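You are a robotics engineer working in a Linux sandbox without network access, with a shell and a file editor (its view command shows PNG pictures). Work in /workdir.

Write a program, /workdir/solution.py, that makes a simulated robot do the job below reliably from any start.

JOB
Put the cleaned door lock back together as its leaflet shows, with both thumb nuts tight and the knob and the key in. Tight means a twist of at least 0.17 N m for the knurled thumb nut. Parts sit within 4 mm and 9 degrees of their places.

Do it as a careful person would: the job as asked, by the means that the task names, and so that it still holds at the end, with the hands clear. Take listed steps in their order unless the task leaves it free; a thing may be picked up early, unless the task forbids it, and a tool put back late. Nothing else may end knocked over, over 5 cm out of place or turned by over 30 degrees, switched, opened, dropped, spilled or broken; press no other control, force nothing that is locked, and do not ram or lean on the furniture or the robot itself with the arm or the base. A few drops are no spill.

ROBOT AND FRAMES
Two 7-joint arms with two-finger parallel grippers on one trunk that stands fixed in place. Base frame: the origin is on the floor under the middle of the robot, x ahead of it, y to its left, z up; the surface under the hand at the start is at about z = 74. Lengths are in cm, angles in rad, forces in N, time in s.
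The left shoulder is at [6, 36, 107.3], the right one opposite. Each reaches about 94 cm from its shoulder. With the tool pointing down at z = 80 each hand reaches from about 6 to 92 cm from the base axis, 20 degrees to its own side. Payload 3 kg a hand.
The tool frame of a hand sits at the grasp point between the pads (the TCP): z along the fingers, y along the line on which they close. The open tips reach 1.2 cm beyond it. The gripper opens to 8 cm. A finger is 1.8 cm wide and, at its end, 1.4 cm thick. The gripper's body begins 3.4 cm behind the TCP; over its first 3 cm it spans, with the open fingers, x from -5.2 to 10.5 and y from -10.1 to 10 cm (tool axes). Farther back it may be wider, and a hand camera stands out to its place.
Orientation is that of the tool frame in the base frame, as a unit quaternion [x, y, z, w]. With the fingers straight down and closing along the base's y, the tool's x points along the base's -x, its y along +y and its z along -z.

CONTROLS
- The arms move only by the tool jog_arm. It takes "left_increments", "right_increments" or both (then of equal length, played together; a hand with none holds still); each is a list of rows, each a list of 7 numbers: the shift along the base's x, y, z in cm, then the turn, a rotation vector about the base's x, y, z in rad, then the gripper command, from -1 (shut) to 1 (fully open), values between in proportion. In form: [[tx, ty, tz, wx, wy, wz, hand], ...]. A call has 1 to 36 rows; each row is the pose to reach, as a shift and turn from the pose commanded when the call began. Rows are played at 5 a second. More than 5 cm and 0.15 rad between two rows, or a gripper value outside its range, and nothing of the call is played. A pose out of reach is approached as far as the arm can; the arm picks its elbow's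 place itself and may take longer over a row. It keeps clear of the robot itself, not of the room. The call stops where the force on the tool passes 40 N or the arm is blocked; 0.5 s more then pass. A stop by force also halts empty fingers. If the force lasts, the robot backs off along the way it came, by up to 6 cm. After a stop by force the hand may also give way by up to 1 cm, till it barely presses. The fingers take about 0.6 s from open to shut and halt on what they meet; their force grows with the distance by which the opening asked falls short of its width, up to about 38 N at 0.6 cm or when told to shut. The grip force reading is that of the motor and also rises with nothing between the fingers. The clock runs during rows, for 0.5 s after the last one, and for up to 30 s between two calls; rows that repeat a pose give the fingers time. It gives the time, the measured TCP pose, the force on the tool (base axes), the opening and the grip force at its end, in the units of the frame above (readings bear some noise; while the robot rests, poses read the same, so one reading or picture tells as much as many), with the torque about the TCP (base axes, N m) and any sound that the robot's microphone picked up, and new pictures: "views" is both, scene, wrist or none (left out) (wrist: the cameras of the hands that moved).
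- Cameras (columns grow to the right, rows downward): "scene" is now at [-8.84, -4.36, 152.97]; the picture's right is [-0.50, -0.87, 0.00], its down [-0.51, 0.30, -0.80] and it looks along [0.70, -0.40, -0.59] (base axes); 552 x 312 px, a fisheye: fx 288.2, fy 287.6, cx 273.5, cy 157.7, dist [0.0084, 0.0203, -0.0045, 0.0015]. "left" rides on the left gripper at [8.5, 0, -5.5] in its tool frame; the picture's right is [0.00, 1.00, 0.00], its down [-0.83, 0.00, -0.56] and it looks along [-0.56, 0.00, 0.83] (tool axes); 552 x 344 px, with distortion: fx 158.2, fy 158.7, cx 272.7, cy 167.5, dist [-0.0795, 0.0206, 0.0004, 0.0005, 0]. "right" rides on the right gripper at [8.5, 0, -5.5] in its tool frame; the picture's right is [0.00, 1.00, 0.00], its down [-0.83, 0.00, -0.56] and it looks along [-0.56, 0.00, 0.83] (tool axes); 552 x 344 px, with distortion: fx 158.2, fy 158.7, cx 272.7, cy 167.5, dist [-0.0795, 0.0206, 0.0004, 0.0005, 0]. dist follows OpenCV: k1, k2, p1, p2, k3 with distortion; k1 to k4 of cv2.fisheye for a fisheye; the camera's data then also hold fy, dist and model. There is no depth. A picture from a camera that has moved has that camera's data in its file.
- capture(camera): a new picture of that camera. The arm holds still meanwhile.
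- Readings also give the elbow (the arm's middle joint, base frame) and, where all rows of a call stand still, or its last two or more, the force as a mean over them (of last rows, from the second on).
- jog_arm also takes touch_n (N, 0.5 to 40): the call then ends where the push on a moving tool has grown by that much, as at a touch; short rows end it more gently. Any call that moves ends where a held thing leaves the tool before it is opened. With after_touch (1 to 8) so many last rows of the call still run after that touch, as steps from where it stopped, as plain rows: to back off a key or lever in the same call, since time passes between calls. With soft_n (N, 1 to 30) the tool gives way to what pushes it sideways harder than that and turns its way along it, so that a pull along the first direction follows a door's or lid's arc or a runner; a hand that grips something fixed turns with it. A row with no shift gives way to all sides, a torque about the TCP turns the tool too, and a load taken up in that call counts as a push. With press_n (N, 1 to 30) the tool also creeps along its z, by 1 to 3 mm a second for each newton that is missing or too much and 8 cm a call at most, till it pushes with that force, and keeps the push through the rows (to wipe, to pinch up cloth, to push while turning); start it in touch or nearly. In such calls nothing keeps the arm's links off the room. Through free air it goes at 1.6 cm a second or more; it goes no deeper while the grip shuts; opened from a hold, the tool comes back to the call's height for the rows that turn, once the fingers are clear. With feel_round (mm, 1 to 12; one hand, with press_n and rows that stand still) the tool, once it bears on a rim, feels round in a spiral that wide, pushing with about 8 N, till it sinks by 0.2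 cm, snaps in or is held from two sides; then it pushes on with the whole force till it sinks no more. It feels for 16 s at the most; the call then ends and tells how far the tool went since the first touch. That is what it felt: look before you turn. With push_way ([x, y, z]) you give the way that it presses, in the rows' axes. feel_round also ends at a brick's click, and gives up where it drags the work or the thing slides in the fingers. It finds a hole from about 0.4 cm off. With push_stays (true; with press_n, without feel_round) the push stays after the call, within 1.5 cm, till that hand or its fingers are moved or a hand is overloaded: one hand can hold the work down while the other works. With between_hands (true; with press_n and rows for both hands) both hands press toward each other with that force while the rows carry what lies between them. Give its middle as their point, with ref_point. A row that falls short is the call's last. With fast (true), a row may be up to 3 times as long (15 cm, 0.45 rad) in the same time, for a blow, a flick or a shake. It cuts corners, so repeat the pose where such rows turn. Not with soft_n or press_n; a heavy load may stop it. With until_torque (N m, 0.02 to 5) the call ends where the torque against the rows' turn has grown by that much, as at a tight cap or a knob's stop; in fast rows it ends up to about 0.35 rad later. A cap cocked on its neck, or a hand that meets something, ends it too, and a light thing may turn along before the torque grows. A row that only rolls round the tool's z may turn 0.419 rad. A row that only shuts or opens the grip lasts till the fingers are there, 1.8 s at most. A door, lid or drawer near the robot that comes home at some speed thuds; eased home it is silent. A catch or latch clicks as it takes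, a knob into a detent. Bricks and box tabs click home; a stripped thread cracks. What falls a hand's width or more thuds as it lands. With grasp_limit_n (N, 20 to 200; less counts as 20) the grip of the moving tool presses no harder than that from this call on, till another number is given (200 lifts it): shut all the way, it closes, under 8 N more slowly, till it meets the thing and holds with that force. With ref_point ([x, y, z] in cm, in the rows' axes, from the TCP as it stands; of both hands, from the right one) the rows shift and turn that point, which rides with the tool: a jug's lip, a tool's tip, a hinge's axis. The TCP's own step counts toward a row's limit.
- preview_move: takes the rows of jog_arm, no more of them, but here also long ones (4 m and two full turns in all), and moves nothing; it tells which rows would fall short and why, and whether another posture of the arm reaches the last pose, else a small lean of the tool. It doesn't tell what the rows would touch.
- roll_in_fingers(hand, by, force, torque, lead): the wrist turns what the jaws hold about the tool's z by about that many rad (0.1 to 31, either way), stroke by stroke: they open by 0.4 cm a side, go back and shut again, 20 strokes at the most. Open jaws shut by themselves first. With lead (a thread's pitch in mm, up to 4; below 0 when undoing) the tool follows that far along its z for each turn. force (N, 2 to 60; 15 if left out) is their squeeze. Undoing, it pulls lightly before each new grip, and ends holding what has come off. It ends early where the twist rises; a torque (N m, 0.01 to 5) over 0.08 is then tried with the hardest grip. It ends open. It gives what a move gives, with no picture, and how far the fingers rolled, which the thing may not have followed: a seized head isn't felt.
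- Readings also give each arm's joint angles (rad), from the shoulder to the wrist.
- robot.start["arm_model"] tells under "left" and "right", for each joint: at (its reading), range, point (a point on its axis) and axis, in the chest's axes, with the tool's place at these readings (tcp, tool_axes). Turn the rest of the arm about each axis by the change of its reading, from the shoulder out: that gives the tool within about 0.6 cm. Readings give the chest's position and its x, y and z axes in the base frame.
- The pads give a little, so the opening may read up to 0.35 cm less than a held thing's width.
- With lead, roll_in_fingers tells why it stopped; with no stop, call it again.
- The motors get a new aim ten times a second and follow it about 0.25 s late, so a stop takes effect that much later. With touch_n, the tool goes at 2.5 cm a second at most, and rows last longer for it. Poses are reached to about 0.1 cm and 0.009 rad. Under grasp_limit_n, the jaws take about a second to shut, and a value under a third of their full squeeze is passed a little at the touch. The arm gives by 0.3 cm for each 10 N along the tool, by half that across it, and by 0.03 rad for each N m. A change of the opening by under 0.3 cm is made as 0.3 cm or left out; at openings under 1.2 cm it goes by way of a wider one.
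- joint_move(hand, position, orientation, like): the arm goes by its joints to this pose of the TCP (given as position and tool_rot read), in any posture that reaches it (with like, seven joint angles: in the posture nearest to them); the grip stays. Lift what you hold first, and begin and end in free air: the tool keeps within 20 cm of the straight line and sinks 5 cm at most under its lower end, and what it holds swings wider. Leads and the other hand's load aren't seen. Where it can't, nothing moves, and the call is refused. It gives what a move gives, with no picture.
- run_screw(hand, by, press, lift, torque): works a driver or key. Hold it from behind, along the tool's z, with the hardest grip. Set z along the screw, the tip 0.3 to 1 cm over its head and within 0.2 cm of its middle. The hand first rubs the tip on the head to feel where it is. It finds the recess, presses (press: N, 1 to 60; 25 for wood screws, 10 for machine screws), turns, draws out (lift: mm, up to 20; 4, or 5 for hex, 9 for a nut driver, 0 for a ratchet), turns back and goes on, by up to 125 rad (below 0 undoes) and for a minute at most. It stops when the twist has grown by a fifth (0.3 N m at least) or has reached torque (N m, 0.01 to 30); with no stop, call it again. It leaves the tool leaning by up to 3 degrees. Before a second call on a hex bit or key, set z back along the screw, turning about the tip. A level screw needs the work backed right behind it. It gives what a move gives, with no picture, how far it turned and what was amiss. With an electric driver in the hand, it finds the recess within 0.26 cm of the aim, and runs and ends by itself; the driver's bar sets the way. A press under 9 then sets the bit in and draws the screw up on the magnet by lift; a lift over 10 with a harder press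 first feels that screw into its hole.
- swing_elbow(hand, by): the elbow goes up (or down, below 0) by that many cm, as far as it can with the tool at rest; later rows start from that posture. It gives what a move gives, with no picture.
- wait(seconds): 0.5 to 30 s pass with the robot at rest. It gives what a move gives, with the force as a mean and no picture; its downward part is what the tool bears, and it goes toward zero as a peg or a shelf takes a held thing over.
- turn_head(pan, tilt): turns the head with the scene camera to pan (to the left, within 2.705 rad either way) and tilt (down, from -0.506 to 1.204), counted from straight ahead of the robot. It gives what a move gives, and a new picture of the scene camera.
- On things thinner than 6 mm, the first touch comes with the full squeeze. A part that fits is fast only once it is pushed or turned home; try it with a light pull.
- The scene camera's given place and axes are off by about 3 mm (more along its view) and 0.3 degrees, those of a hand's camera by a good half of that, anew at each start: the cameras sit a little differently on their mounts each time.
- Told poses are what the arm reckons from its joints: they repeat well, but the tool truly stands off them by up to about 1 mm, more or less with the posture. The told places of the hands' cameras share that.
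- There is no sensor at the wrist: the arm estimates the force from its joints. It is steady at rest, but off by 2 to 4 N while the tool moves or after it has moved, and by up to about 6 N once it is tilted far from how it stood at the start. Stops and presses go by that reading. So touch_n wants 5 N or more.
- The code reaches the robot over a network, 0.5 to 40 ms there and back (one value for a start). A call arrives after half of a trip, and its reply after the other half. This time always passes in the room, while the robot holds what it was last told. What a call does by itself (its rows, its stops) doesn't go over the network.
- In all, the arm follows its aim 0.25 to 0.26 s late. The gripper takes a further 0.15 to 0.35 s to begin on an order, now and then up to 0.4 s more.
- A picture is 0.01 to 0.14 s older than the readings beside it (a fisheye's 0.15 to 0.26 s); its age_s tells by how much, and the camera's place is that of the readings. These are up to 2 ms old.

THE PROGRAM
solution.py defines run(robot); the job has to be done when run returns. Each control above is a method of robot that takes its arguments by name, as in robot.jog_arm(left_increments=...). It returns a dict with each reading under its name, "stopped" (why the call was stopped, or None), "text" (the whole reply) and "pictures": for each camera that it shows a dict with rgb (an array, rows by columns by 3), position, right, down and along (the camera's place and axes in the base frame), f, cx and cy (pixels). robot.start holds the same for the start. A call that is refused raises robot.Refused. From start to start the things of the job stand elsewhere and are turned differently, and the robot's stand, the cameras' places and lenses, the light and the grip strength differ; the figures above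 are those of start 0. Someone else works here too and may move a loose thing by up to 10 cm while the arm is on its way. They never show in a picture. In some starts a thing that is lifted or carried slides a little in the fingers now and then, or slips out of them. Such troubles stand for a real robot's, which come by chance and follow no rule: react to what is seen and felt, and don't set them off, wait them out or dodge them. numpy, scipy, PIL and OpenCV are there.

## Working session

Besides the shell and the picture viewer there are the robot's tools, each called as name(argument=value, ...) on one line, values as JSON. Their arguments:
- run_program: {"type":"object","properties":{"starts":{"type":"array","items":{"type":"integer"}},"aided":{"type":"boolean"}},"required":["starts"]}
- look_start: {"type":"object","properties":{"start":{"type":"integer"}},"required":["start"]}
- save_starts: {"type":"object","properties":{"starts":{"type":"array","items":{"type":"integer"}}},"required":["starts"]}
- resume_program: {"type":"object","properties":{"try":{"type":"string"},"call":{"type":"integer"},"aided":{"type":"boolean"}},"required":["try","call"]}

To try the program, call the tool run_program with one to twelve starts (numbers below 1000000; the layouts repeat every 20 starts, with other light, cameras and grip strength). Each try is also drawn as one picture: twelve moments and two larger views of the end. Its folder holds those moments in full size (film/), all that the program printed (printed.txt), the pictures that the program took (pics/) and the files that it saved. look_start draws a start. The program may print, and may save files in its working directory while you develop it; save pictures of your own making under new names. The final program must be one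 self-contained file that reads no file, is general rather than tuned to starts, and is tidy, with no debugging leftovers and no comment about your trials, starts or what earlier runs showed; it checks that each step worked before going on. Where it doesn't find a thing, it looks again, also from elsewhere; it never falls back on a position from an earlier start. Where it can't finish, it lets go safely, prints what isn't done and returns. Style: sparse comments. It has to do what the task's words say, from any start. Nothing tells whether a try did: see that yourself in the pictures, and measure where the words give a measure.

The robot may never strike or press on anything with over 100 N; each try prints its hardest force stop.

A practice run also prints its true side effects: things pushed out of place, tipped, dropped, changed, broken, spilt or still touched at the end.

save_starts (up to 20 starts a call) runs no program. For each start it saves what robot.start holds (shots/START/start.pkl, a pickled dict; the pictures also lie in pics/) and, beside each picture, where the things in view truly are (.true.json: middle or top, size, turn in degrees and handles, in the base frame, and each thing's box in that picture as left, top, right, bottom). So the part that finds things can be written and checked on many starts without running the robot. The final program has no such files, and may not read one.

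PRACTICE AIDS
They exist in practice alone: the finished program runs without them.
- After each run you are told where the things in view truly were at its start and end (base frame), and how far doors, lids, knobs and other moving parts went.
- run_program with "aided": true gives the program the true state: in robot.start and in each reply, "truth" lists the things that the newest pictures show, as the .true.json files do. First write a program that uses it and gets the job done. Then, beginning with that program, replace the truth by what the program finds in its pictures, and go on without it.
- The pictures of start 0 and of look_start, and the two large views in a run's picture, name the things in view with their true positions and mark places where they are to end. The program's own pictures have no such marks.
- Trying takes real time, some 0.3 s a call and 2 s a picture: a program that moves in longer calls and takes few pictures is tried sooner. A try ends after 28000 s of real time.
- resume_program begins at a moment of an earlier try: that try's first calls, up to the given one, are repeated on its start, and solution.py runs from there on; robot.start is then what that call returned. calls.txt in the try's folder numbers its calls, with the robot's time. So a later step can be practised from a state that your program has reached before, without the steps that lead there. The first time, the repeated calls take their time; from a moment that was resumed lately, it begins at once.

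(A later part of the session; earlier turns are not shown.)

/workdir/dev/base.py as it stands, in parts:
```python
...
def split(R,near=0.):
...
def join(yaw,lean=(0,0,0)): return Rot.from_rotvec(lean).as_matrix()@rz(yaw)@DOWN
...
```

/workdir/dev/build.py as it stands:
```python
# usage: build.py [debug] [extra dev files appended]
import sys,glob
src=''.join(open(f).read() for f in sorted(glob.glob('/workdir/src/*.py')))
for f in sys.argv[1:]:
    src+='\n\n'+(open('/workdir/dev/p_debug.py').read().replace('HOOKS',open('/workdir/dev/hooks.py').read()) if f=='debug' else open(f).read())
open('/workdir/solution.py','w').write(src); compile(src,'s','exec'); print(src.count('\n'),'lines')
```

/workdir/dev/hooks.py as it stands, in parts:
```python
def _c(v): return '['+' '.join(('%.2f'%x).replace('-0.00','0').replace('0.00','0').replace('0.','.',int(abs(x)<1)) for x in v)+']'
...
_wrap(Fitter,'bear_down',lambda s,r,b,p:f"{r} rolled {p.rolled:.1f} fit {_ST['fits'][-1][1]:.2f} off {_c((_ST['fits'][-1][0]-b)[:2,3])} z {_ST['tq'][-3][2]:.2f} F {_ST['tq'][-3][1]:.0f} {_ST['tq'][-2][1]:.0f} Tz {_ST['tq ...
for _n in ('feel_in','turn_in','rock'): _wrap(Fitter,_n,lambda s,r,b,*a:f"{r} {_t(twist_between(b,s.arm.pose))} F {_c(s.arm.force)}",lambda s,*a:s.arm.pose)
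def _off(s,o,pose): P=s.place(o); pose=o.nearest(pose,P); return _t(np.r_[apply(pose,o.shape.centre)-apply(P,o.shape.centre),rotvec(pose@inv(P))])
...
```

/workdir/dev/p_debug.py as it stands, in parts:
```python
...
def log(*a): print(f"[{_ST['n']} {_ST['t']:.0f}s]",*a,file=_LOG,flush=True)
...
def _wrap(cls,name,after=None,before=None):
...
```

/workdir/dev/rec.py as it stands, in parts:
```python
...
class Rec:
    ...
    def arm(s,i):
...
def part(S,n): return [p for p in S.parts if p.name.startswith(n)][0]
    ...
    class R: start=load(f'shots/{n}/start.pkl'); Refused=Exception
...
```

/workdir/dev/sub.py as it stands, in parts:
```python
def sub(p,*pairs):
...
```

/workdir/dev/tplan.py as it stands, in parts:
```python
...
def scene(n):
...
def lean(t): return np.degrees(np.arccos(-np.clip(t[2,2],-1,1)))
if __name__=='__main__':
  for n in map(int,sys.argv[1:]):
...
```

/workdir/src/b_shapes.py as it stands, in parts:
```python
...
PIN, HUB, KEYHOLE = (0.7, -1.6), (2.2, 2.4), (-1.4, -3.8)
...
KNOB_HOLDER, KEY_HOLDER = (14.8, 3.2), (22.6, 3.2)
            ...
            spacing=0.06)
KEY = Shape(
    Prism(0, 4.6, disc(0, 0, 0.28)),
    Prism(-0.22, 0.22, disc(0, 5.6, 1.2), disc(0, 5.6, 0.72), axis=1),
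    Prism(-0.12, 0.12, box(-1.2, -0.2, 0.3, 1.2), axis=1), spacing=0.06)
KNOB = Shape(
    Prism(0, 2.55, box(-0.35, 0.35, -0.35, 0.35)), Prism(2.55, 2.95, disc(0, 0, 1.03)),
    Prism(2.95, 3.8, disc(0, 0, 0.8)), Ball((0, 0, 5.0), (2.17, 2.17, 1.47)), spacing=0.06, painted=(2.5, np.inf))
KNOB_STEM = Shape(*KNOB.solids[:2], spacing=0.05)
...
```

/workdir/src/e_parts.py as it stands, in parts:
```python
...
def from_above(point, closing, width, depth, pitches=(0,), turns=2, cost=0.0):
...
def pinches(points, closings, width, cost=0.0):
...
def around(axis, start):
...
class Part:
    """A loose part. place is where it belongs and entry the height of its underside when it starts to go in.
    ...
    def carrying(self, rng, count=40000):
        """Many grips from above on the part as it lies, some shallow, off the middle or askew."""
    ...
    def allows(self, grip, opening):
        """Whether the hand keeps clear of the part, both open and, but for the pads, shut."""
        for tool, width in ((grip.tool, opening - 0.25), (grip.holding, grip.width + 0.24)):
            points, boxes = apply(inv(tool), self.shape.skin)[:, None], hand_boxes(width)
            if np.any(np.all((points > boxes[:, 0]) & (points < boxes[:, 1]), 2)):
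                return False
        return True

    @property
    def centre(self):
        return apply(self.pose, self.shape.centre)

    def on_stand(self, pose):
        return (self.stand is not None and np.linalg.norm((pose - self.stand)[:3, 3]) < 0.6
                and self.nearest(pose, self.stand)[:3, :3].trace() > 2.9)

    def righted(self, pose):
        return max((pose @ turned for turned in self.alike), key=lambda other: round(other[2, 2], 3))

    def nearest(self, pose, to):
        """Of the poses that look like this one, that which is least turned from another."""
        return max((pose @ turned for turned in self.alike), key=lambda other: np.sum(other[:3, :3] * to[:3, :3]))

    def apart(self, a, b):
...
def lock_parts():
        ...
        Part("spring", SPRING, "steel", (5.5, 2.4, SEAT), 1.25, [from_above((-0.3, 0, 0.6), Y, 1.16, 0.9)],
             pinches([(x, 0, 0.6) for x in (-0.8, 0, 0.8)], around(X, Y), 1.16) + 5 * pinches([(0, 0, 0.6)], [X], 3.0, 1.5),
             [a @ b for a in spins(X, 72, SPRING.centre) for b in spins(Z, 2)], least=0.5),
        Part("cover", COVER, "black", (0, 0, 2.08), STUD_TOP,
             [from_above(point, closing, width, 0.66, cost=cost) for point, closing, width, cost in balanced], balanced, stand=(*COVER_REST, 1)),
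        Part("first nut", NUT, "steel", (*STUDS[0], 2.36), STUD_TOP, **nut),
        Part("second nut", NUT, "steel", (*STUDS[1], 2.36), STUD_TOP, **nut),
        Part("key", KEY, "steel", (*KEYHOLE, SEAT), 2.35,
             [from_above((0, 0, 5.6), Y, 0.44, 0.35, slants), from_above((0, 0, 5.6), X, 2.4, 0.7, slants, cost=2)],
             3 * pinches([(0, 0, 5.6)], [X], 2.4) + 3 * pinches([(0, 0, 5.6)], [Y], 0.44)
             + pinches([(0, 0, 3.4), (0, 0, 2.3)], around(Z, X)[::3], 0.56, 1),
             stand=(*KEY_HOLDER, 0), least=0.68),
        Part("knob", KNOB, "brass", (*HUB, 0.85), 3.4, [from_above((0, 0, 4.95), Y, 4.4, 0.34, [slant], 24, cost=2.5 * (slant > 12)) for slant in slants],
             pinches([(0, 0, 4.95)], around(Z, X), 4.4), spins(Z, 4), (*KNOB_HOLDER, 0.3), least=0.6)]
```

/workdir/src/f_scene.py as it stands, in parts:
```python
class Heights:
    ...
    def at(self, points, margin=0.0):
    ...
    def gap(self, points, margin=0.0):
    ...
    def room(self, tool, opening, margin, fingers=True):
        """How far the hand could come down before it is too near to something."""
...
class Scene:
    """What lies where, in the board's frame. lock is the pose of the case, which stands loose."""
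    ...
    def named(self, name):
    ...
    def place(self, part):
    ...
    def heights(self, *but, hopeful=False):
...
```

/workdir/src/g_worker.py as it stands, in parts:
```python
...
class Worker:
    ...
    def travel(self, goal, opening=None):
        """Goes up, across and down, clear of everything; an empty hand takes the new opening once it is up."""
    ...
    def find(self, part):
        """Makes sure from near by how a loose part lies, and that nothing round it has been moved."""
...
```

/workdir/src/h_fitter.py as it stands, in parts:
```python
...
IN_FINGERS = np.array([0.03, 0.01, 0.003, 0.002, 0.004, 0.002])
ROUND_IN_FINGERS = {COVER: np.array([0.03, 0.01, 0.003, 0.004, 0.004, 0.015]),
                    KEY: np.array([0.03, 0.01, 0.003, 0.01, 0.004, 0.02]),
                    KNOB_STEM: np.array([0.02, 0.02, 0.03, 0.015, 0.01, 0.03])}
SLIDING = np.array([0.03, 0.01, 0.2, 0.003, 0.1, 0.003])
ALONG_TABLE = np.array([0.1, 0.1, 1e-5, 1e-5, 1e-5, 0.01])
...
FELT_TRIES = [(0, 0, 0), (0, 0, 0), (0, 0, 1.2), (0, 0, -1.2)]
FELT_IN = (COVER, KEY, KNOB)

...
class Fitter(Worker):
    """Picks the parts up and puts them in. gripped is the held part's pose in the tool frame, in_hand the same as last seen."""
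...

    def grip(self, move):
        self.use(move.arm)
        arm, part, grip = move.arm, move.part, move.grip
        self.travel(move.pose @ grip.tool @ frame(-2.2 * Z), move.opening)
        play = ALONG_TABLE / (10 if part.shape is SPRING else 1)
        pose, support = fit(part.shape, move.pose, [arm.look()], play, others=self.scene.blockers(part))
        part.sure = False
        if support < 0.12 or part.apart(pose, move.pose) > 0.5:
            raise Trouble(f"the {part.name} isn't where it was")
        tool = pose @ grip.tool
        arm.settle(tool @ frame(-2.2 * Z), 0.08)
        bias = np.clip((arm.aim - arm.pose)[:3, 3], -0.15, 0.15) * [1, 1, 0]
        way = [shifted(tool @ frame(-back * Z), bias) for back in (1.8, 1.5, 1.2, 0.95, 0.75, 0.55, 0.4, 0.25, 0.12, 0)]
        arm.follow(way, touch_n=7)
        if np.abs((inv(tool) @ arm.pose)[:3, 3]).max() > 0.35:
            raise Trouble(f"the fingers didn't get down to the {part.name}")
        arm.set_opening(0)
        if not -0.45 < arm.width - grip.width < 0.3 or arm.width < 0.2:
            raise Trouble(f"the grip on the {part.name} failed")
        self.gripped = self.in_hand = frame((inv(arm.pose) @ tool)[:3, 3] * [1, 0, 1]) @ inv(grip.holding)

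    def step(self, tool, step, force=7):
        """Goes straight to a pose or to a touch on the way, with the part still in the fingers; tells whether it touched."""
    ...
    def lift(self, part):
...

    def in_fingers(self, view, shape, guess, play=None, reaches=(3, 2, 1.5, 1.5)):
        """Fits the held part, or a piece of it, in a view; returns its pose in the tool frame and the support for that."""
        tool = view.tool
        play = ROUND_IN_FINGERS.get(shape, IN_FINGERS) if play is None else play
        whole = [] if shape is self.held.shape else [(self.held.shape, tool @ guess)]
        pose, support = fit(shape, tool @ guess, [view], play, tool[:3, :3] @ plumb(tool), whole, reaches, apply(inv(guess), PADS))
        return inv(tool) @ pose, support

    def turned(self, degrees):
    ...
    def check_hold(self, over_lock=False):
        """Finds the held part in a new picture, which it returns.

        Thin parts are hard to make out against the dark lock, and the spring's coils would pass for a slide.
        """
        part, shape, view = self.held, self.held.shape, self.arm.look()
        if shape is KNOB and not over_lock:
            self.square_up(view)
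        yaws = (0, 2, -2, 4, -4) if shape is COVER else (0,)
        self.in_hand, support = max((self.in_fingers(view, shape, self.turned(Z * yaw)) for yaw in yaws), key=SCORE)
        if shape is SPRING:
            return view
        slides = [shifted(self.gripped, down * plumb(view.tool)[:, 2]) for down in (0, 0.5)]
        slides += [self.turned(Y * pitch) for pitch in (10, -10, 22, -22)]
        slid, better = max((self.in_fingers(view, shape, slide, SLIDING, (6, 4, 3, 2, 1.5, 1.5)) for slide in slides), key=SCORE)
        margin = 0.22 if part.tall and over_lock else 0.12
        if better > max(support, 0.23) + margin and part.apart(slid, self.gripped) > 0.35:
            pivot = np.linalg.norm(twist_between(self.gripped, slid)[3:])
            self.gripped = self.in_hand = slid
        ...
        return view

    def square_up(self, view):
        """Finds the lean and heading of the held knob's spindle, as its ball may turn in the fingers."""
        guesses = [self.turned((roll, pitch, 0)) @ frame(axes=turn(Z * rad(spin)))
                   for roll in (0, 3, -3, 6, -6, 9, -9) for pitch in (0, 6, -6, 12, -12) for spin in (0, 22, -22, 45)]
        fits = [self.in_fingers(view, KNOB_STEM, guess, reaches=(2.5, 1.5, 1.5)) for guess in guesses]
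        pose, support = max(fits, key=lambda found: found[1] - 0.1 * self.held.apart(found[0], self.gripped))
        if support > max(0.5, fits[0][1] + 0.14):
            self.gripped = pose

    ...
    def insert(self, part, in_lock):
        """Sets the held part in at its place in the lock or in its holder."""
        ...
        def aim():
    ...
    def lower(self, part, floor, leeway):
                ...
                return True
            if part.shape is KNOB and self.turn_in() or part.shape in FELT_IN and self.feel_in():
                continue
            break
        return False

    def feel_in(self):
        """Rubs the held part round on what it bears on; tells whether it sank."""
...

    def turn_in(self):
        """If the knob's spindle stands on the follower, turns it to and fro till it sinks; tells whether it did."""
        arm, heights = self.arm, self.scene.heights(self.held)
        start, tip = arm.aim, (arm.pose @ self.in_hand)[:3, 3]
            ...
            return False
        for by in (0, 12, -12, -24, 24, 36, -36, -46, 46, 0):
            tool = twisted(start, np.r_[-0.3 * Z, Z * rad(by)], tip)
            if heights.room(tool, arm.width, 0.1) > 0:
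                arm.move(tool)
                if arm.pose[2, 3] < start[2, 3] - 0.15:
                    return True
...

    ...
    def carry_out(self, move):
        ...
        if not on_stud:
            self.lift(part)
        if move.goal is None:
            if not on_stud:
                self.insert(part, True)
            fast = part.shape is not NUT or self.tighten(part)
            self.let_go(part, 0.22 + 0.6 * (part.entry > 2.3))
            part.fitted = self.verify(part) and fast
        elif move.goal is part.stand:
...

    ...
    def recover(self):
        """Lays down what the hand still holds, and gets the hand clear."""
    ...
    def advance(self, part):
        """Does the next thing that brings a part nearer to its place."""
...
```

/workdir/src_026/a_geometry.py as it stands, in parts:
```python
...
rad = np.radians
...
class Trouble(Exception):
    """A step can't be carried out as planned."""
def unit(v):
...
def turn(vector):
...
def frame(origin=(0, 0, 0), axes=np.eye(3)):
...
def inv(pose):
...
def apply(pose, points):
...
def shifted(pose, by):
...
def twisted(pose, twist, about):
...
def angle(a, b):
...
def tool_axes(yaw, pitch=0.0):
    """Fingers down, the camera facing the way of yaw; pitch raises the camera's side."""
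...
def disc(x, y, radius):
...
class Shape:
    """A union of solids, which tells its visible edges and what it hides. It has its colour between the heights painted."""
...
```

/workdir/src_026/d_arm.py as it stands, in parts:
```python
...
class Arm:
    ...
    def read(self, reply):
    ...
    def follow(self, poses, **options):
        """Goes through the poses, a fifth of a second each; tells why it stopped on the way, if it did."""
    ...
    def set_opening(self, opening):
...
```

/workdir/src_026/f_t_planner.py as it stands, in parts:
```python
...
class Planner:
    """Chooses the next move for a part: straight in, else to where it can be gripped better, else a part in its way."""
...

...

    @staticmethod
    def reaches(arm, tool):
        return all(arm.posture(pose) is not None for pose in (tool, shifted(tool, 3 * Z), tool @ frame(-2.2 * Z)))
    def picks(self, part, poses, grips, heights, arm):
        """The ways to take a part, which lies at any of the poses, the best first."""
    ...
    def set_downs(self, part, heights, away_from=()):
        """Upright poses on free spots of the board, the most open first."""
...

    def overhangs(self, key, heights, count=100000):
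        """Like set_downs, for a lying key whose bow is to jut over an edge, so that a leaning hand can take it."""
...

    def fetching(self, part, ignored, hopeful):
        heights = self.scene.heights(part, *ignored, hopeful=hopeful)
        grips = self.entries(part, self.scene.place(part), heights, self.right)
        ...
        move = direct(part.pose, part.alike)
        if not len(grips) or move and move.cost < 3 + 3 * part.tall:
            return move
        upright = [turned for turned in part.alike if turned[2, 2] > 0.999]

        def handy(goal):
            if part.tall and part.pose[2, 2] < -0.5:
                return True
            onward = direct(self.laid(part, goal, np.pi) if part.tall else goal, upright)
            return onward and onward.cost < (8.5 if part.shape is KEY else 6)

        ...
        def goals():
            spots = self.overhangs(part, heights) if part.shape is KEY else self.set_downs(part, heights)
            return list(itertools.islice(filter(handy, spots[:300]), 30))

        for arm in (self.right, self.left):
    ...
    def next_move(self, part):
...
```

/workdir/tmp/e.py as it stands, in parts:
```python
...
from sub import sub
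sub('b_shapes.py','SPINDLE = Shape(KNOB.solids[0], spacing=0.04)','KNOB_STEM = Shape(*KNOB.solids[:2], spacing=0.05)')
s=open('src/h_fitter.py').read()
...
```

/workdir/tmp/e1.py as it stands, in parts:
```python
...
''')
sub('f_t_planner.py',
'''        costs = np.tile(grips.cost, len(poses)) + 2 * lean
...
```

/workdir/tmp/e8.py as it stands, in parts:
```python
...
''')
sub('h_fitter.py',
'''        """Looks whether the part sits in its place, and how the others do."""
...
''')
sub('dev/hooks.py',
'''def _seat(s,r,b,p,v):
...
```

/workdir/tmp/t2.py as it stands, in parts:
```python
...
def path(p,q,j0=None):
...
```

View /workdir/tmp/a.png

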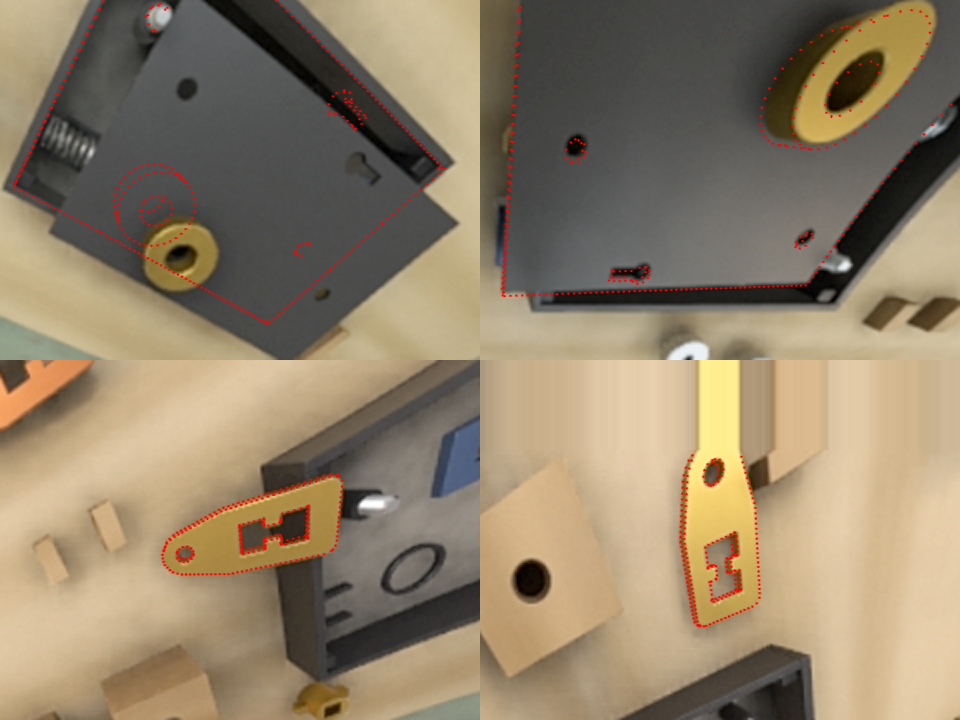

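```bash
cd /workdir
python - <<'E'
import sys,re; sys.path.insert(0,'dev')
from sub import sub
sub('b_shapes.py',"KEY = Shape(\n","BOW = 5.6 * Z\nKEY = Shape(\n","disc(0, 5.6, 1.2), disc(0, 5.6, 0.72)","disc(0, BOW[2], 1.2), disc(0, BOW[2], 0.72)")
sub('e_parts.py',
"""             [from_above((0, 0, 5.6), Y, 0.44, 0.35, slants), from_above((0, 0, 5.6), X, 2.4, 0.7, slants, cost=2)],
             3 * pinches([(0, 0, 5.6)], [X], 2.4) + 3 * pinches([(0, 0, 5.6)], [Y], 0.44)
             + pinches([(0, 0, 3.4), (0, 0, 2.3)], around(Z, X)[::3], 0.56, 1),
             stand=(*KEY_HOLDER, 0), least=0.68),
""","""             [from_above(BOW, Y, 0.44, 0.35, slants[:7])],
             3 * pinches([BOW], [X], 2.4) + 3 * pinches([BOW], [Y], 0.44) + pinches([BOW], around(Y, X)[2:5] + around(Y, X)[-4:-1], 2.4, 1)
             + pinches([(0, 0, 3.4), (0, 0, 2.3)], around(Z, X)[::3], 0.56, 1) + pinches([(0, 0, 3.4)], [Z], 6.8, 2),
             stand=(*KEY_HOLDER, 0)),
""")
s=open('src/f_t_planner.py').read()
a=s.index("    def overhangs("); b=s.index("    @staticmethod\n    def laid")
s=s[:a]+s[b:]
open('src/f_t_planner.py','w').write(s)
sub('f_t_planner.py',
"""    def fetching(self, part, ignored, hopeful):
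""","""    def raising(self, in_hand, heights):
        \"\"\"A way for the tool that pushes the tip of a key, pinched across its bow, against a holder till it hangs straight.

        Returns the key's pose in the tool frame by then, and the way if there is room for one.
        \"\"\"
        bow, swing = apply(in_hand, BOW), np.arctan2(*-in_hand[[0, 2], 2])
        hanging, slope = twisted(in_hand, np.r_[0, 0, 0, -swing * Y], bow), min(abs(swing), rad(60))
        for a, b in (side for block in (KEY_BLOCK, KNOB_BLOCK) for side in zip(block, np.roll(block, -1, 0))):
            along = np.r_[unit(b - a), 0]
            out = np.cross(along, Z)
            tip, axes = np.r_[(a + b) / 2, 0.8] + 0.28 * out, tool_axes(np.arctan2(*out[1::-1]) + np.pi * (swing < 0))
            upright = frame(tip, axes @ hanging[:3, :3])
            way = [twisted(upright, np.r_[0, 0, 0, along * slope * left], tip)
                   @ inv(twisted(hanging, np.r_[0, 0, 0, Y * swing * left], bow)) for left in np.linspace(1, 0, 20)]
            way = [shifted(way[0], 0.8 * out), *way, way[-1], shifted(way[-1], 0.8 * out)]
            if (heights.fits(np.array(way), np.full(len(way), 2.4), 0.4).all() and heights.gap(apply(way[0] @ in_hand, KEY.skin), 0.3) > 0
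                    and all(self.reaches(self.right, tool) for tool in (way[0], way[-1]))):
                return hanging, way
        return hanging, None

    def erecting(self, key, heights):
        \"\"\"A move that takes a fallen key across its bow, to be raised and put in.\"\"\"
        grips = key.carrying(self.rng)
        grips = grips[(np.abs(grips.holding[:, 0, 1]) > 0.99) & (grips.width > 2) & (grips.holding[:, 2, 2] < 0.35)]
        for move in itertools.islice(self.picks(key, [key.pose], grips, heights, self.right), 30):
            hanging, way = self.raising(inv(move.grip.holding), heights)
            tool = self.scene.place(key) @ inv(hanging)
            if way and heights.room(tool, 4, 0.2) > 0 and self.reaches(self.right, tool):
                return move
        return None

    def fetching(self, part, ignored, hopeful):
""",
"""        if not len(grips) or move and move.cost < 3 + 3 * part.tall:
            return move
""","""        if part.shape is KEY and not move:
            move = self.erecting(part, heights)
        if not len(grips) or move and move.cost < 3 + 3 * part.tall:
            return move
""",
"""            if part.tall and part.pose[2, 2] < -0.5:
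                return True
""","""            if part.shape is KEY or part.tall and part.pose[2, 2] < -0.5:
                return True
""","onward.cost < (8.5 if part.shape is KEY else 6)","onward.cost < 6",
"""            spots = self.overhangs(part, heights) if part.shape is KEY else self.set_downs(part, heights)
            return list(itertools.islice(filter(handy, spots[:300]), 30))
""","""            return list(itertools.islice(filter(handy, self.set_downs(part, heights)), 30))
""")
sub('h_fitter.py',
"SLIDING = np","EDGEWISE = np.array([0.05, 0.01, 0.05, 0.03, 0.05, 0.04])\nSLIDING = np",
"FELT_IN = (","""KNOB_TURNS = [(0, 0, by) for by in (0, 12, -12, -24, 24, 36, -36, -46, 46, 0)]
KEY_TAPS = [(0, 0, by) for by in (4, -4, -8, 8, 12, -12, 0)] + sorted(
    ((0.13 * ahead, 0.12 * aside, 0) for ahead in range(-3, 4) for aside in range(-2, 3) if 0 < abs(ahead) + abs(aside) < 4),
    key=lambda tap: np.hypot(tap[0], 1.6 * tap[1]))
FELT_IN = (""",
"""    def grip(self, move):
""","""    @property
    def edgewise(self):
        \"\"\"Whether the key is held across its bow, about which it can swing.\"\"\"
        return self.held.shape is KEY and abs(self.gripped[1, 0]) > 0.7

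    def grip(self, move):
""",
"""    def in_fingers(self""","""    def erect(self):
        hanging, way = self.planner.raising(self.in_hand, self.scene.heights(self.held))
        if way is None:
            raise Trouble("there is no room to raise the key")
        self.travel(way[0])
        stop = self.arm.follow(way)
        self.gripped = self.in_hand = hanging
        if stop or self.step(shifted(way[-1], 3 * Z), 1, 15):
            raise Trouble("the key can't be raised")
        self.lifted = self.arm.aim
        self.check_hold()

    def in_fingers(self""",
"""        play = ROUND_IN_FINGERS.get(shape, IN_FINGERS) if play is None else play
""","""        if play is None:
            play = EDGEWISE if self.edgewise else ROUND_IN_FINGERS.get(shape, IN_FINGERS)
""",
"""        if shape is KNOB and not over_lock:
""","""        if (shape is KNOB or self.edgewise) and not over_lock:
""",
"""        \"\"\"Finds the lean and heading of the held knob's spindle, as its ball may turn in the fingers.\"\"\"
        guesses = [self.turned((roll, pitch, 0)) @ frame(axes=turn(Z * rad(spin)))
                   for roll in (0, 3, -3, 6, -6, 9, -9) for pitch in (0, 6, -6, 12, -12) for spin in (0, 22, -22, 45)]
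        fits = [self.in_fingers(view, KNOB_STEM, guess, reaches=(2.5, 1.5, 1.5)) for guess in guesses]
        pose, support = max(fits, key=lambda found: found[1] - 0.1 * self.held.apart(found[0], self.gripped))
        if support > max(0.5, fits[0][1] + 0.14):
""","""        \"\"\"Finds the lean and heading of a part that is held by a round head, which may turn in the fingers.\"\"\"
        stem, headings, least, lead = (KEY, [0], 0.3, 0) if self.edgewise else (KNOB_STEM, (0, 22, -22, 45), 0.5, 0.14)
        guesses = [self.turned((roll, pitch, 0)) @ frame(axes=turn(Z * rad(heading)))
                   for roll in (0, 3, -3, 6, -6, 9, -9) for pitch in (0, 6, -6, 12, -12) for heading in headings]
        fits = [self.in_fingers(view, stem, guess, reaches=(2.5, 1.5, 1.5)) for guess in guesses]
        pose, support = max(fits, key=lambda found: found[1] - 0.1 * self.held.apart(found[0], self.gripped))
        if support >= max(least, fits[0][1] + lead):
""",
"""            if part.shape is KNOB and self.turn_in() or part.shape in FELT_IN and self.feel_in():
                continue
            break
""","""            if self.edgewise:
                sank = self.work_in(KEY_TAPS)
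            else:
                sank = part.shape is KNOB and self.work_in(KNOB_TURNS) or part.shape in FELT_IN and self.feel_in()
            if not sank:
                break
""",
"""    def turn_in(self):
        \"\"\"If the knob's spindle stands on the follower, turns it to and fro till it sinks; tells whether it did.\"\"\"
""","""    def work_in(self, tries):
        \"\"\"If the held part's tip stands on the rim of its hole, turns it or taps round till it sinks; tells whether it did.\"\"\"
""",
"""        for by in (0, 12, -12, -24, 24, 36, -36, -46, 46, 0):
            tool = twisted(start, np.r_[-0.3 * Z, Z * rad(by)], tip)
            if heights.room(tool, arm.width, 0.1) > 0:
                arm.move(tool)
""","""        for ahead, aside, by in tries:
            tool = twisted(start, np.r_[start[:3, :2] @ (-ahead, aside) - 0.3 * Z, Z * rad(by)], tip)
            if heights.room(tool, arm.width, 0.1) > 0:
                if ahead or aside:
                    arm.follow([shifted(pose, 0.7 * Z) for pose in (arm.aim, arm.aim, tool, tool)])
                arm.move(tool, 0.25)
""",
"""            self.lift(part)
        if move.goal is None:
            if not on_stud:
                self.insert(part, True)
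""","""            self.lift(part)
        if move.goal is None:
            if self.edgewise_ERECT:
                self.erect()
            if not on_stud:
                self.insert(part, True)
""".replace("self.edgewise_ERECT","part.shape is KEY and self.edgewise"))
sub('dev/hooks.py',"('feel_in','turn_in','rock')","('feel_in','work_in','rock')")
open('dev/hooks.py','a').write('''_wrap(Fitter,'erect',lambda s,r,b:f"w {s.arm.width:.2f} at {_c(s.arm.pose[:3,3])} key {_c(s.in_hand[:3,3])} bow {_c(apply(s.in_hand,BOW))} X {_c(s.in_hand[:3,0])}")\n''')
E
cat > dev/t_room.py <<'E'
# random resting poses of a dropped part -> does the planner find a way?  usage: t_room.py part where(case|board) count [seed]
from tplan import *
def rest(S,p,rng,where):
    H=S.heights(p); pts=p.shape.skin-p.shape.centre; lo,hi=([-7,-4.5],[7,4.5]) if where=='case' else ([-12,-9],[22,9])
    xy=rng.uniform(lo,hi); R=Rotation.random(random_state=rng).as_matrix() if rng.random()<.6 or p.tall else turn(Z*rng.uniform(0,6.3))
    def z(R,xy): q=pts@R.T+np.r_[xy,0]; return (H.at(q)-q[:,2]).max()
    e=z(R,xy)
    for s in np.geomspace(1,.15,1500):
        R2,xy2=turn(rng.normal(size=3)*.15*s)@R,xy+rng.normal(size=2)*.1*s; e2=z(R2,xy2)
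        if e2<e: R,xy,e=R2,xy2,e2
    return frame(np.r_[xy,e]-R@p.shape.centre,R)
def setup(k,name,where):
    rng=np.random.default_rng(k); S,P=scene([20,21,22,23,24,26,27,29,30,32][k%10]); p=part(S,name)
    for o in S.parts[:S.parts.index(p)]: o.pose,o.fitted=o.place,True
    p.pose=rest(S,p,rng,where); return S,P,p
def desc(m):
    if m.goal is None: return f"in:{m.cost:.1f}"
    return f"{getattr(m,'kind',m.arm.side[0])}{m.part.name[:3]}:{m.cost:.1f}"
if __name__=='__main__':
  for name in sys.argv[1].split(','):
    out=[]; t0=time.time(); bad=0; k0=int(sys.argv[4]) if len(sys.argv)>4 else 0
    for k in range(k0,k0+int(sys.argv[3])):
        S,P,p=setup(k,name,sys.argv[2])
        try: out.append(desc(P.next_move(p)))
        except Trouble: bad+=1; out.append(f"**{k}{p.centre.round(1)}t{np.degrees(angle(p.righted(p.pose)[:3,2],Z)):.0f}")
    print(name,bad,'bad',' '.join(out),'%.0fs'%(time.time()-t0),flush=True)
E
(timeout 560 python dev/t_room.py key board 30 > tmp/r0.txt 2>&1 & timeout 560 python dev/t_room.py spring,follower case 20 > tmp/r1.txt 2>&1; wait); cat tmp/r0.txt tmp/r1.txt
```

```text
key 0 bad in:2.4 rkey:11.5 in:1.8 in:3.5 in:2.3 rkey:12.1 rkey:11.5 in:3.4 rkey:10.5 rkey:11.0 in:4.8 in:3.0 rkno:0.0 lkey:15.3 rkey:11.4 rkey:11.8 rkey:13.3 in:1.7 in:2.7 rkey:13.5 in:3.8 rkey:10.5 rkey:12.7 rkey:11.0 in:2.2 in:3.5 rkno:0.0 rkey:10.5 rkey:13.5 rkey:11.5 35s
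spring 13 bad **0[ 2.2 -3.4  0.8]t0 **1[0.3 2.4 0.8]t0 in:3.1 **3[-5.  -3.1  1.1]t13 rspr:4.4 **5[4.4 2.6 0.9]t2 rspr:1.3 **7[1.2 3.4 1.4]t27 rspr:4.4 **9[ 3.8 -1.7  0.8]t0 **10[ 6.5 -2.3  0.8]t0 lspr:8.3 **12[-3.4  3.9  0.8]t1 **13[5.5 2.5 0.8]t0 rspr:1.8 **15[5.2 3.  1.1]t2 lspr:6.8 **17[ 4.7 -3.4  0.8]t0 **18[-2.5  0.9  0.8]t2 **19[0.6 2.4 0.8]t2 62s
follower 7 bad **0[ 2.6 -3.   1.1]t90 rfol:12.5 in:0.0 **3[-5.1 -3.5  1.2]t96 **4[6.2 0.1 1. ]t0 rfol:11.2 rkno:0.0 in:1.8 rfol:4.7 in:0.1 rfol:0.6 rfol:3.4 **12[-5.3  3.8  1.1]t180 lfol:5.2 rfol:1.7 **15[1.8 2.7 1.2]t84 rfol:9.1 **17[ 4.  -3.5  1.1]t90 **18[-2.3  0.6  1.1]t180 rfol:5.2 44s
```

```bash
cd /workdir && cat > dev/x_key.py <<'E'
# harness: only cover and key; the key is dropped again and again
_N=int(os.getcwd().split('start')[-1]); _rng=np.random.default_rng(_N)
_KEEP={'cover','key'}
Scene.loose=property(lambda s:[p for p in s.parts if not p.fitted])
if _N%3==0:
    _carry=Part.carrying
    def _c2(s,rng,count=40000):
        g=_carry(s,rng,count)
        if s.shape is KEY:
            b=np.array([apply(inv(h),BOW)[0] for h in g.holding]); g.cost+=8*(np.abs(b)<.42)*(g.width==2.4)-2*np.abs(b)*(g.width==2.4)
        return g
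    Part.carrying=_c2
def _inst(F,part,n=7):
    for _ in range(n):
        try: F.advance(part)
        except (Trouble,ValueError) as t: log('->',t); part.sure=False; F.recover()
        if part.fitted: return True
    log('GIVE UP',part.name); return False
def _run(robot):
    F=Fitter(robot); S=F.scene; key=S.named('key'); _inst(F,S.named('cover')); F.find(key)
    for trial in range(4):
        key.fitted=False; m=F.planner.next_move(key)
        if m.part is not key: F.find(m.part); F.carry_out(F.planner.next_move(key)); m=F.planner.next_move(key)
        F.grip(m); F.lift(key); f=_rng.uniform(0.05,1); spot=np.r_[np.array(KEY_HOLDER)*(1-f)+f*np.array(KEYHOLE),4.5]
        F.travel(shifted(F.arm.aim,spot-(F.arm.aim@F.in_hand)[:3,3])); log('DROP key',trial,spot)
        F.arm.set_opening(2.5); F.recover()
        ok=_inst(F,key); print('trial',trial,ok); log('TRIAL',trial,ok)
        if not ok or time.time()-_T0>1500: break
E
python dev/build.py debug dev/x_key.py
```

```text
2171 lines
```

run_program(starts=[120,122,123,124,126,127], aided=true)

```text
start 120: the program ran to its end; ended at 2027 s after 781 calls; force stops 0; side effects: none; picture: runs/027_start120/film.png
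truly, at the start (base frame, cm): brass latch bolt middle [43.1, 19.2, 75.7], turned 78.0 degrees; brass follower middle [31.1, -26.5, 75.7], turned 13.0 degrees; coil spring middle [35.5, -16.0, 75.5], turned -153.0 degrees; blued dead bolt middle [31.6, 11.7, 75.7], turned -140.0 degrees; brass lever middle [42.0, -21.5, 76.1], turned -90.0 degrees; copper lever middle [36.0, -21.5, 76.1], turned -90.0 degrees; black lock cover middle [54.5, 11.5, 76.6], turned -90.0 degrees; brass door knob middle [57.6, -25.6, 78.1], turned -141.0 degrees; old door key middle [51.3, -29.1, 78.3], turned -90.0 degrees; knurled thumb nut middle [39.7, -7.3, 75.5], turned -69.0 degrees; knurled thumb nut middle [36.3, -31.7, 75.5], turned -105.0 degrees; black lock case middle [48.0, -6.5, 76.4], turned -90.0 degrees; pale plywood board middle [45.0, -6.5, 75.9], turned -90.0 degrees; folded grey t-shirt middle [55.6, -46.3, 77.1], turned -89.0 degrees; folded grey t-shirt middle [55.4, -47.1, 75.0], turned -91.0 degrees; door lock leaflet middle [77.2, -1.6, 87.3], turned -84.0 degrees
truly, at the end (base frame, cm): brass latch bolt middle [43.1, 19.2, 75.7], turned 78.0 degrees; brass follower middle [31.1, -26.5, 75.7], turned 13.0 degrees; coil spring middle [35.5, -16.0, 75.5], turned -153.0 degrees; blued dead bolt middle [31.7, 11.7, 75.7], turned -140.0 degrees; brass lever middle [42.0, -21.5, 76.1], turned -90.0 degrees; copper lever middle [36.0, -21.5, 76.1], turned -90.0 degrees; black lock cover middle [45.5, -9.4, 78.4], turned -158.0 degrees; brass door knob middle [57.6, -25.6, 78.1], turned -141.0 degrees; old door key middle [45.7, -2.7, 76.9], turned 14.0 degrees; knurled thumb nut middle [39.7, -7.3, 75.5], turned -69.0 degrees; knurled thumb nut middle [36.3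, -31.7, 75.5], turned -105.0 degrees; door lock leaflet middle [77.3, -1.7, 87.3], turned -84.0 degrees; folded grey t-shirt middle [55.6, -46.3, 77.1], turned -89.0 degrees; folded grey t-shirt middle [55.4, -47.1, 75.0], turned -91.0 degrees; black lock case middle [48.0, -6.6, 76.4], turned -89.0 degrees; pale plywood board middle [45.0, -6.5, 75.9], turned -90.0 degrees
options)
           ~~~~~~~~~~~^^^^^^^^^^^^^^^^^^^^^^^^^^^^^^^^^^^^^^^^^^^^^^^^^^^^^
  File "solution.py", line 775, in follow
    reply = self.read(self.order("jog_arm", **{f"{self.side}_increments": rows}, **options))
                      ~~~~~~~~~~^^^^^^^^^^^^^^^^^^^^^^^^^^^^^^^^^^^^^^^^^^^^^^^^^^^^^^^^^^^
  File "solution.py", line 739, in order
    return getattr(self.robot, control)(**arguments)
           ~~~~~~~~~~~~~~~~~~~~~~~~~~~~^^^^^^^^^^^^^
  File "solution.py", line 2052, in call
    assert time.time()-_T0<_CAP,'time cap'
           ^^^^^^^^^^^^^^^^^^^^
AssertionError: time cap

start 122: the program ran to its end; ended at 964 s after 476 calls; force stops 0; side effects: none; picture: runs/027_start122/film.png
truly, at the start (base frame, cm): brass latch bolt middle [34.8, -3.1, 75.7], turned -23.0 degrees; brass follower middle [30.1, -17.9, 75.7], turned 36.0 degrees; coil spring middle [31.3, -29.5, 75.5], turned -176.0 degrees; blued dead bolt middle [42.6, 14.8, 75.7], turned 177.0 degrees; brass lever middle [42.0, -21.5, 76.1], turned -90.0 degrees; copper lever middle [36.0, -21.5, 76.1], turned -90.0 degrees; black lock cover middle [54.5, 11.5, 76.6], turned -90.0 degrees; brass door knob middle [56.8, -2.7, 78.1], turned 180.0 degrees; old door key middle [51.3, -29.1, 78.3], turned -90.0 degrees; knurled thumb nut middle [44.7, 4.2, 75.5], turned -83.0 degrees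; knurled thumb nut middle [58.9, -28.0, 75.5], turned -150.0 degrees; black lock case middle [48.0, -6.5, 76.4], turned -90.0 degrees; pale plywood board middle [45.0, -6.5, 75.9], turned -90.0 degrees; folded grey t-shirt middle [55.6, -46.3, 77.1], turned -89.0 degrees; folded grey t-shirt middle [55.4, -47.1, 75.0], turned -91.0 degrees; scrap tray middle [34.9, -43.3, 75.1], turned -90.0 degrees
truly, at the end (base frame, cm): brass latch bolt middle [34.8, -3.0, 75.7], turned -23.0 degrees; brass follower middle [30.1, -17.9, 75.7], turned 36.0 degrees; coil spring middle [31.3, -29.5, 75.5], turned -176.0 degrees; blued dead bolt middle [42.6, 14.8, 75.7], turned 177.0 degrees; brass lever middle [41.7, -22.0, 76.1], turned -80.0 degrees; copper lever middle [36.0, -21.5, 76.1], turned -90.0 degrees; black lock cover middle [47.7, -6.3, 77.7], turned -89.0 degrees; brass door knob middle [56.8, -2.7, 78.1], turned 180.0 degrees; old door key middle [43.9, -4.9, 78.7], turned -91.0 degrees; knurled thumb nut middle [44.7, 4.2, 75.5], turned -83.0 degrees; knurled thumb nut middle [58.9, -28.0, 75.5], turned -150.0 degrees; black lock case middle [47.7, -6.3, 76.4], turned -89.0 degrees; pale plywood board middle [45.0, -6.5, 75.9], turned -90.0 degrees; door lock leaflet middle [76.2, -8.4, 87.3], turned -87.0 degrees; scrap tray middle [34.9, -43.3, 75.1], turned -90.0 degrees; folded grey t-shirt middle [55.6, -46.3, 77.1], turned -89.0 degrees
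trial 0 True
trial 1 True
trial 2 True

start 123: the program ran to its end; ended at 2097 s after 771 calls; force stops 0; side effects: none; picture: runs/027_start123/film.png
truly, at the start (base frame, cm): brass latch bolt middle [38.4, 11.5, 75.7], turned 65.0 degrees; brass follower middle [42.9, -30.1, 75.7], turned -10.0 degrees; coil spring middle [54.7, -23.1, 75.5], turned 170.0 degrees; blued dead bolt middle [26.2, 5.2, 75.7], turned 135.0 degrees; brass lever middle [37.0, -21.5, 76.1], turned -90.0 degrees; copper lever middle [31.0, -21.5, 76.1], turned -90.0 degrees; black lock cover middle [49.5, 11.5, 76.6], turned -90.0 degrees; brass door knob middle [55.3, -10.2, 78.1], turned 53.0 degrees; old door key middle [46.2, -29.1, 78.3], turned -90.0 degrees; knurled thumb nut middle [25.4, -3.4, 75.5], turned 28.0 degrees; knurled thumb nut middle [37.4, -28.2, 75.5], turned -116.0 degrees; door lock leaflet middle [74.1, -1.2, 87.3], turned -97.0 degrees; black lock case middle [43.0, -6.5, 76.4], turned -90.0 degrees; pale plywood board middle [40.0, -6.5, 75.9], turned -90.0 degrees; folded grey t-shirt middle [50.6, -46.3, 77.1], turned -89.0 degrees; teal t-shirt middle [54.3, 36.3, 77.9], its own corners (two of the hem, then the upper outer ends) [[57.0, 32.1, 74.5], [53.3, 36.1, 74.5], [57.1, 47.7, 74.5], [57.9, 39.3, 74.5]], the middle of its top edge [56.4, 39.5, 80.2], 16% lying open
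truly, at the end (base frame, cm): brass latch bolt middle [38.4, 11.5, 75.7], turned 65.0 degrees; brass follower middle [42.9, -30.1, 75.7], turned -10.0 degrees; coil spring middle [54.7, -23.1, 75.5], turned 170.0 degrees; blued dead bolt middle [26.2, 5.2, 75.7], turned 135.0 degrees; brass lever middle [37.0, -21.5, 76.1], turned -90.0 degrees; copper lever middle [31.0, -21.5, 76.1], turned -90.0 degrees; black lock cover middle [43.1, -6.5, 77.7], turned -90.0 degrees; brass door knob middle [54.1, -8.3, 76.3], turned -9.0 degrees; old door key middle [41.3, -12.4, 80.7], turned -90.0 degrees; knurled thumb nut middle [25.4, -3.4, 75.5], turned 28.0 degrees; knurled thumb nut middle [37.4, -28.2, 75.5], turned -116.0 degrees; folded grey t-shirt middle [50.6, -46.3, 77.1], turned -89.0 degrees; folded grey t-shirt middle [50.4, -47.1, 75.0], turned -91.0 degrees; door lock leaflet middle [74.1, -1.2, 87.3], turned -97.0 degrees; black lock case middle [43.1, -6.5, 76.4], turned -91.0 degrees; pale plywood board middle [40.0, -6.5, 75.9], turned -90.0 degrees
 views.append(self.arm.look())
                 ~~~~~~~~~~~~~^^
  File "solution.py", line 2076, in _l
    v=_look(s); F=_ST['F']
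  File "solution.py", line 825, in look
    return View(self.order("capture", camera=self.side)["pictures"][self.side], self)
                ~~~~~~~~~~^^^^^^^^^^^^^^^^^^^^^^^^^^^^^
  File "solution.py", line 739, in order
    return getattr(self.robot, control)(**arguments)
           ~~~~~~~~~~~~~~~~~~~~~~~~~~~~^^^^^^^^^^^^^
  File "solution.py", line 2052, in call
    assert time.time()-_T0<_CAP,'time cap'
           ^^^^^^^^^^^^^^^^^^^^
AssertionError: time cap

start 124: the program ran to its end; ended at 1309 s after 521 calls; force stops 1, the hardest at 89 N; side effects: none; picture: runs/027_start124/film.png
truly, at the start (base frame, cm): brass latch bolt middle [40.9, 11.2, 75.7], turned -105.0 degrees; brass follower middle [56.3, -12.8, 75.7], turned 0.0 degrees; coil spring middle [30.2, 4.2, 75.5], turned -76.0 degrees; blued dead bolt middle [32.7, -14.6, 75.7], turned 167.0 degrees; brass lever middle [42.0, -21.5, 76.1], turned -90.0 degrees; copper lever middle [36.0, -21.5, 76.1], turned -90.0 degrees; black lock cover middle [54.5, 11.5, 76.6], turned -90.0 degrees; brass door knob middle [58.9, -30.0, 78.1], turned 65.0 degrees; old door key middle [51.3, -29.1, 78.3], turned -90.0 degrees; knurled thumb nut middle [33.6, -34.0, 74.9], turned -14.0 degrees; knurled thumb nut middle [29.0, -8.6, 75.5], turned -62.0 degrees; door lock leaflet middle [76.2, -10.4, 87.3], turned -91.0 degrees; black lock case middle [48.0, -6.5, 76.4], turned -90.0 degrees; folded grey t-shirt middle [55.6, -46.3, 77.1], turned -89.0 degrees; pale plywood board middle [45.0, -6.5, 75.9], turned -90.0 degrees; folded grey t-shirt middle [55.4, -47.1, 75.0], turned -91.0 degrees
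truly, at the end (base frame, cm): brass latch bolt middle [40.9, 11.2, 75.7], turned -105.0 degrees; brass follower middle [56.3, -12.8, 75.7], turned 0.0 degrees; coil spring middle [30.2, 4.2, 75.5], turned -76.0 degrees; blued dead bolt middle [32.7, -14.6, 75.7], turned 167.0 degrees; brass lever middle [42.0, -21.5, 76.1], turned -90.0 degrees; copper lever middle [36.0, -21.5, 76.1], turned -90.0 degrees; black lock cover middle [48.0, -6.4, 77.7], turned -90.0 degrees; brass door knob middle [58.9, -30.0, 78.1], turned 65.0 degrees; old door key middle [44.2, -5.0, 78.7], turned -89.0 degrees; knurled thumb nut middle [33.6, -34.0, 74.9], turned -14.0 degrees; knurled thumb nut middle [29.0, -8.6, 75.5], turned -62.0 degrees; black lock case middle [48.0, -6.4, 76.4], turned -90.0 degrees; pale plywood board middle [45.0, -6.5, 75.9], turned -90.0 degrees; door lock leaflet middle [79.1, -9.7, 87.3], turned -97.0 degrees; scrap tray middle [34.9, -43.3, 75.1], turned -90.0 degrees; folded grey t-shirt middle [55.6, -46.3, 77.1], turned -89.0 degrees
trial 0 True
trial 1 True

start 126: the program ran to its end; ended at 882 s after 445 calls; force stops 0; side effects: rl spring on the floor; picture: runs/027_start126/film.png
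truly, at the start (base frame, cm): brass latch bolt middle [43.5, 10.9, 75.7], turned -90.0 degrees; brass follower middle [62.8, -13.8, 75.0], turned 107.0 degrees; blued dead bolt middle [38.4, 11.2, 75.7], turned -88.0 degrees; brass lever middle [42.0, -21.5, 76.1], turned -90.0 degrees; copper lever middle [36.0, -21.5, 76.1], turned -90.0 degrees; black lock cover middle [54.5, 11.5, 76.6], turned -90.0 degrees; brass door knob middle [30.2, -29.8, 78.1], turned 4.0 degrees; old door key middle [51.2, -29.1, 78.3], turned -90.0 degrees; knurled thumb nut middle [57.8, -12.8, 75.5], turned -169.0 degrees; knurled thumb nut middle [29.6, -24.3, 75.5], turned 172.0 degrees; folded grey t-shirt middle [55.6, -46.3, 77.1], turned -89.0 degrees; folded grey t-shirt middle [55.4, -47.1, 75.0], turned -91.0 degrees; teal t-shirt middle [59.3, 36.3, 77.9], its own corners (two of the hem, then the upper outer ends) [[62.0, 32.1, 74.5], [58.3, 36.1, 74.5], [62.1, 47.7, 74.5], [62.9, 39.3, 74.5]], the middle of its top edge [61.4, 39.5, 80.2], 16% lying open; white wash basket middle [58.5, 37.5, 77.7], turned -90.0 degrees; black lock case middle [48.0, -6.5, 76.4], turned -90.0 degrees; pale plywood board middle [45.0, -6.5, 75.9], turned -90.0 degrees
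truly, at the end (base frame, cm): brass latch bolt middle [43.2, 10.8, 75.7], turned -90.0 degrees; brass follower middle [62.7, -13.8, 75.0], turned 107.0 degrees; blued dead bolt middle [38.2, 11.1, 75.7], turned -88.0 degrees; brass lever middle [41.9, -21.6, 76.1], turned -90.0 degrees; copper lever middle [35.9, -21.7, 76.1], turned -90.0 degrees; black lock cover middle [47.8, -6.6, 77.7], turned -90.0 degrees; brass door knob middle [30.1, -30.0, 78.1], turned 5.0 degrees; old door key middle [37.2, -9.6, 75.8], turned 1.0 degrees; knurled thumb nut middle [57.6, -12.8, 75.5], turned -168.0 degrees; knurled thumb nut middle [29.5, -24.5, 75.5], turned 172.0 degrees; pale plywood board middle [44.8, -6.6, 75.9], turned -90.0 degrees; black lock case middle [47.8, -6.6, 76.4], turned -90.0 degrees; scrap tray middle [34.9, -43.3, 75.1], turned -90.0 degrees; door lock leaflet middle [79.5, -11.4, 87.3], turned -95.0 degrees; folded grey t-shirt middle [55.6, -46.3, 77.1], turned -89.0 degrees; folded grey t-shirt middle [55.4, -47.1, 75.0], turned -91.0 degrees
trial 0 True
trial 1 True
trial 2 False

start 127: the program ran to its end; ended at 1199 s after 502 calls; force stops 0; side effects: none; picture: runs/027_start127/film.png
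truly, at the start (base frame, cm): brass latch bolt middle [32.7, 6.5, 75.7], turned -160.0 degrees; brass follower middle [60.1, -20.5, 75.7], turned 12.0 degrees; coil spring middle [41.4, 14.5, 75.5], turned 47.0 degrees; blued dead bolt middle [32.8, 21.8, 75.2], turned 173.0 degrees; brass lever middle [42.0, -21.5, 76.1], turned -90.0 degrees; copper lever middle [36.0, -21.5, 76.1], turned -90.0 degrees; black lock cover middle [54.5, 11.5, 76.6], turned -90.0 degrees; brass door knob middle [38.6, -5.9, 78.1], turned -169.0 degrees; old door key middle [51.2, -29.1, 78.3], turned -90.0 degrees; knurled thumb nut middle [47.8, -25.6, 75.5], turned -174.0 degrees; knurled thumb nut middle [32.3, -4.4, 75.5], turned -42.0 degrees; black lock case middle [48.0, -6.5, 76.4], turned -90.0 degrees; pale plywood board middle [45.0, -6.5, 75.9], turned -90.0 degrees; folded grey t-shirt middle [55.6, -46.3, 77.1], turned -89.0 degrees; folded grey t-shirt middle [55.4, -47.1, 75.0], turned -91.0 degrees; scrap tray middle [34.9, -43.3, 75.1], turned -90.0 degrees
truly, at the end (base frame, cm): brass latch bolt middle [32.7, 6.5, 75.7], turned -160.0 degrees; brass follower middle [60.1, -20.5, 75.7], turned 12.0 degrees; coil spring middle [41.4, 14.5, 75.5], turned 47.0 degrees; blued dead bolt middle [36.3, 26.6, 74.8], turned -159.0 degrees; brass lever middle [42.0, -21.5, 76.1], turned -90.0 degrees; copper lever middle [36.0, -21.5, 76.1], turned -90.0 degrees; black lock cover middle [48.5, -7.0, 77.7], turned -90.0 degrees; brass door knob middle [38.6, -5.9, 78.1], turned -169.0 degrees; old door key middle [44.7, -5.6, 78.7], turned -91.0 degrees; knurled thumb nut middle [47.8, -25.6, 75.5], turned -174.0 degrees; knurled thumb nut middle [32.3, -4.4, 75.5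], turned -42.0 degrees; pale plywood board middle [45.0, -6.5, 75.9], turned -90.0 degrees; black lock case middle [48.5, -7.0, 76.4], turned -90.0 degrees; door lock leaflet middle [78.4, -4.8, 87.3], turned -90.0 degrees; scrap tray middle [34.9, -43.3, 75.1], turned -90.0 degrees
the right arm can't reach that far
trial 0 True
```

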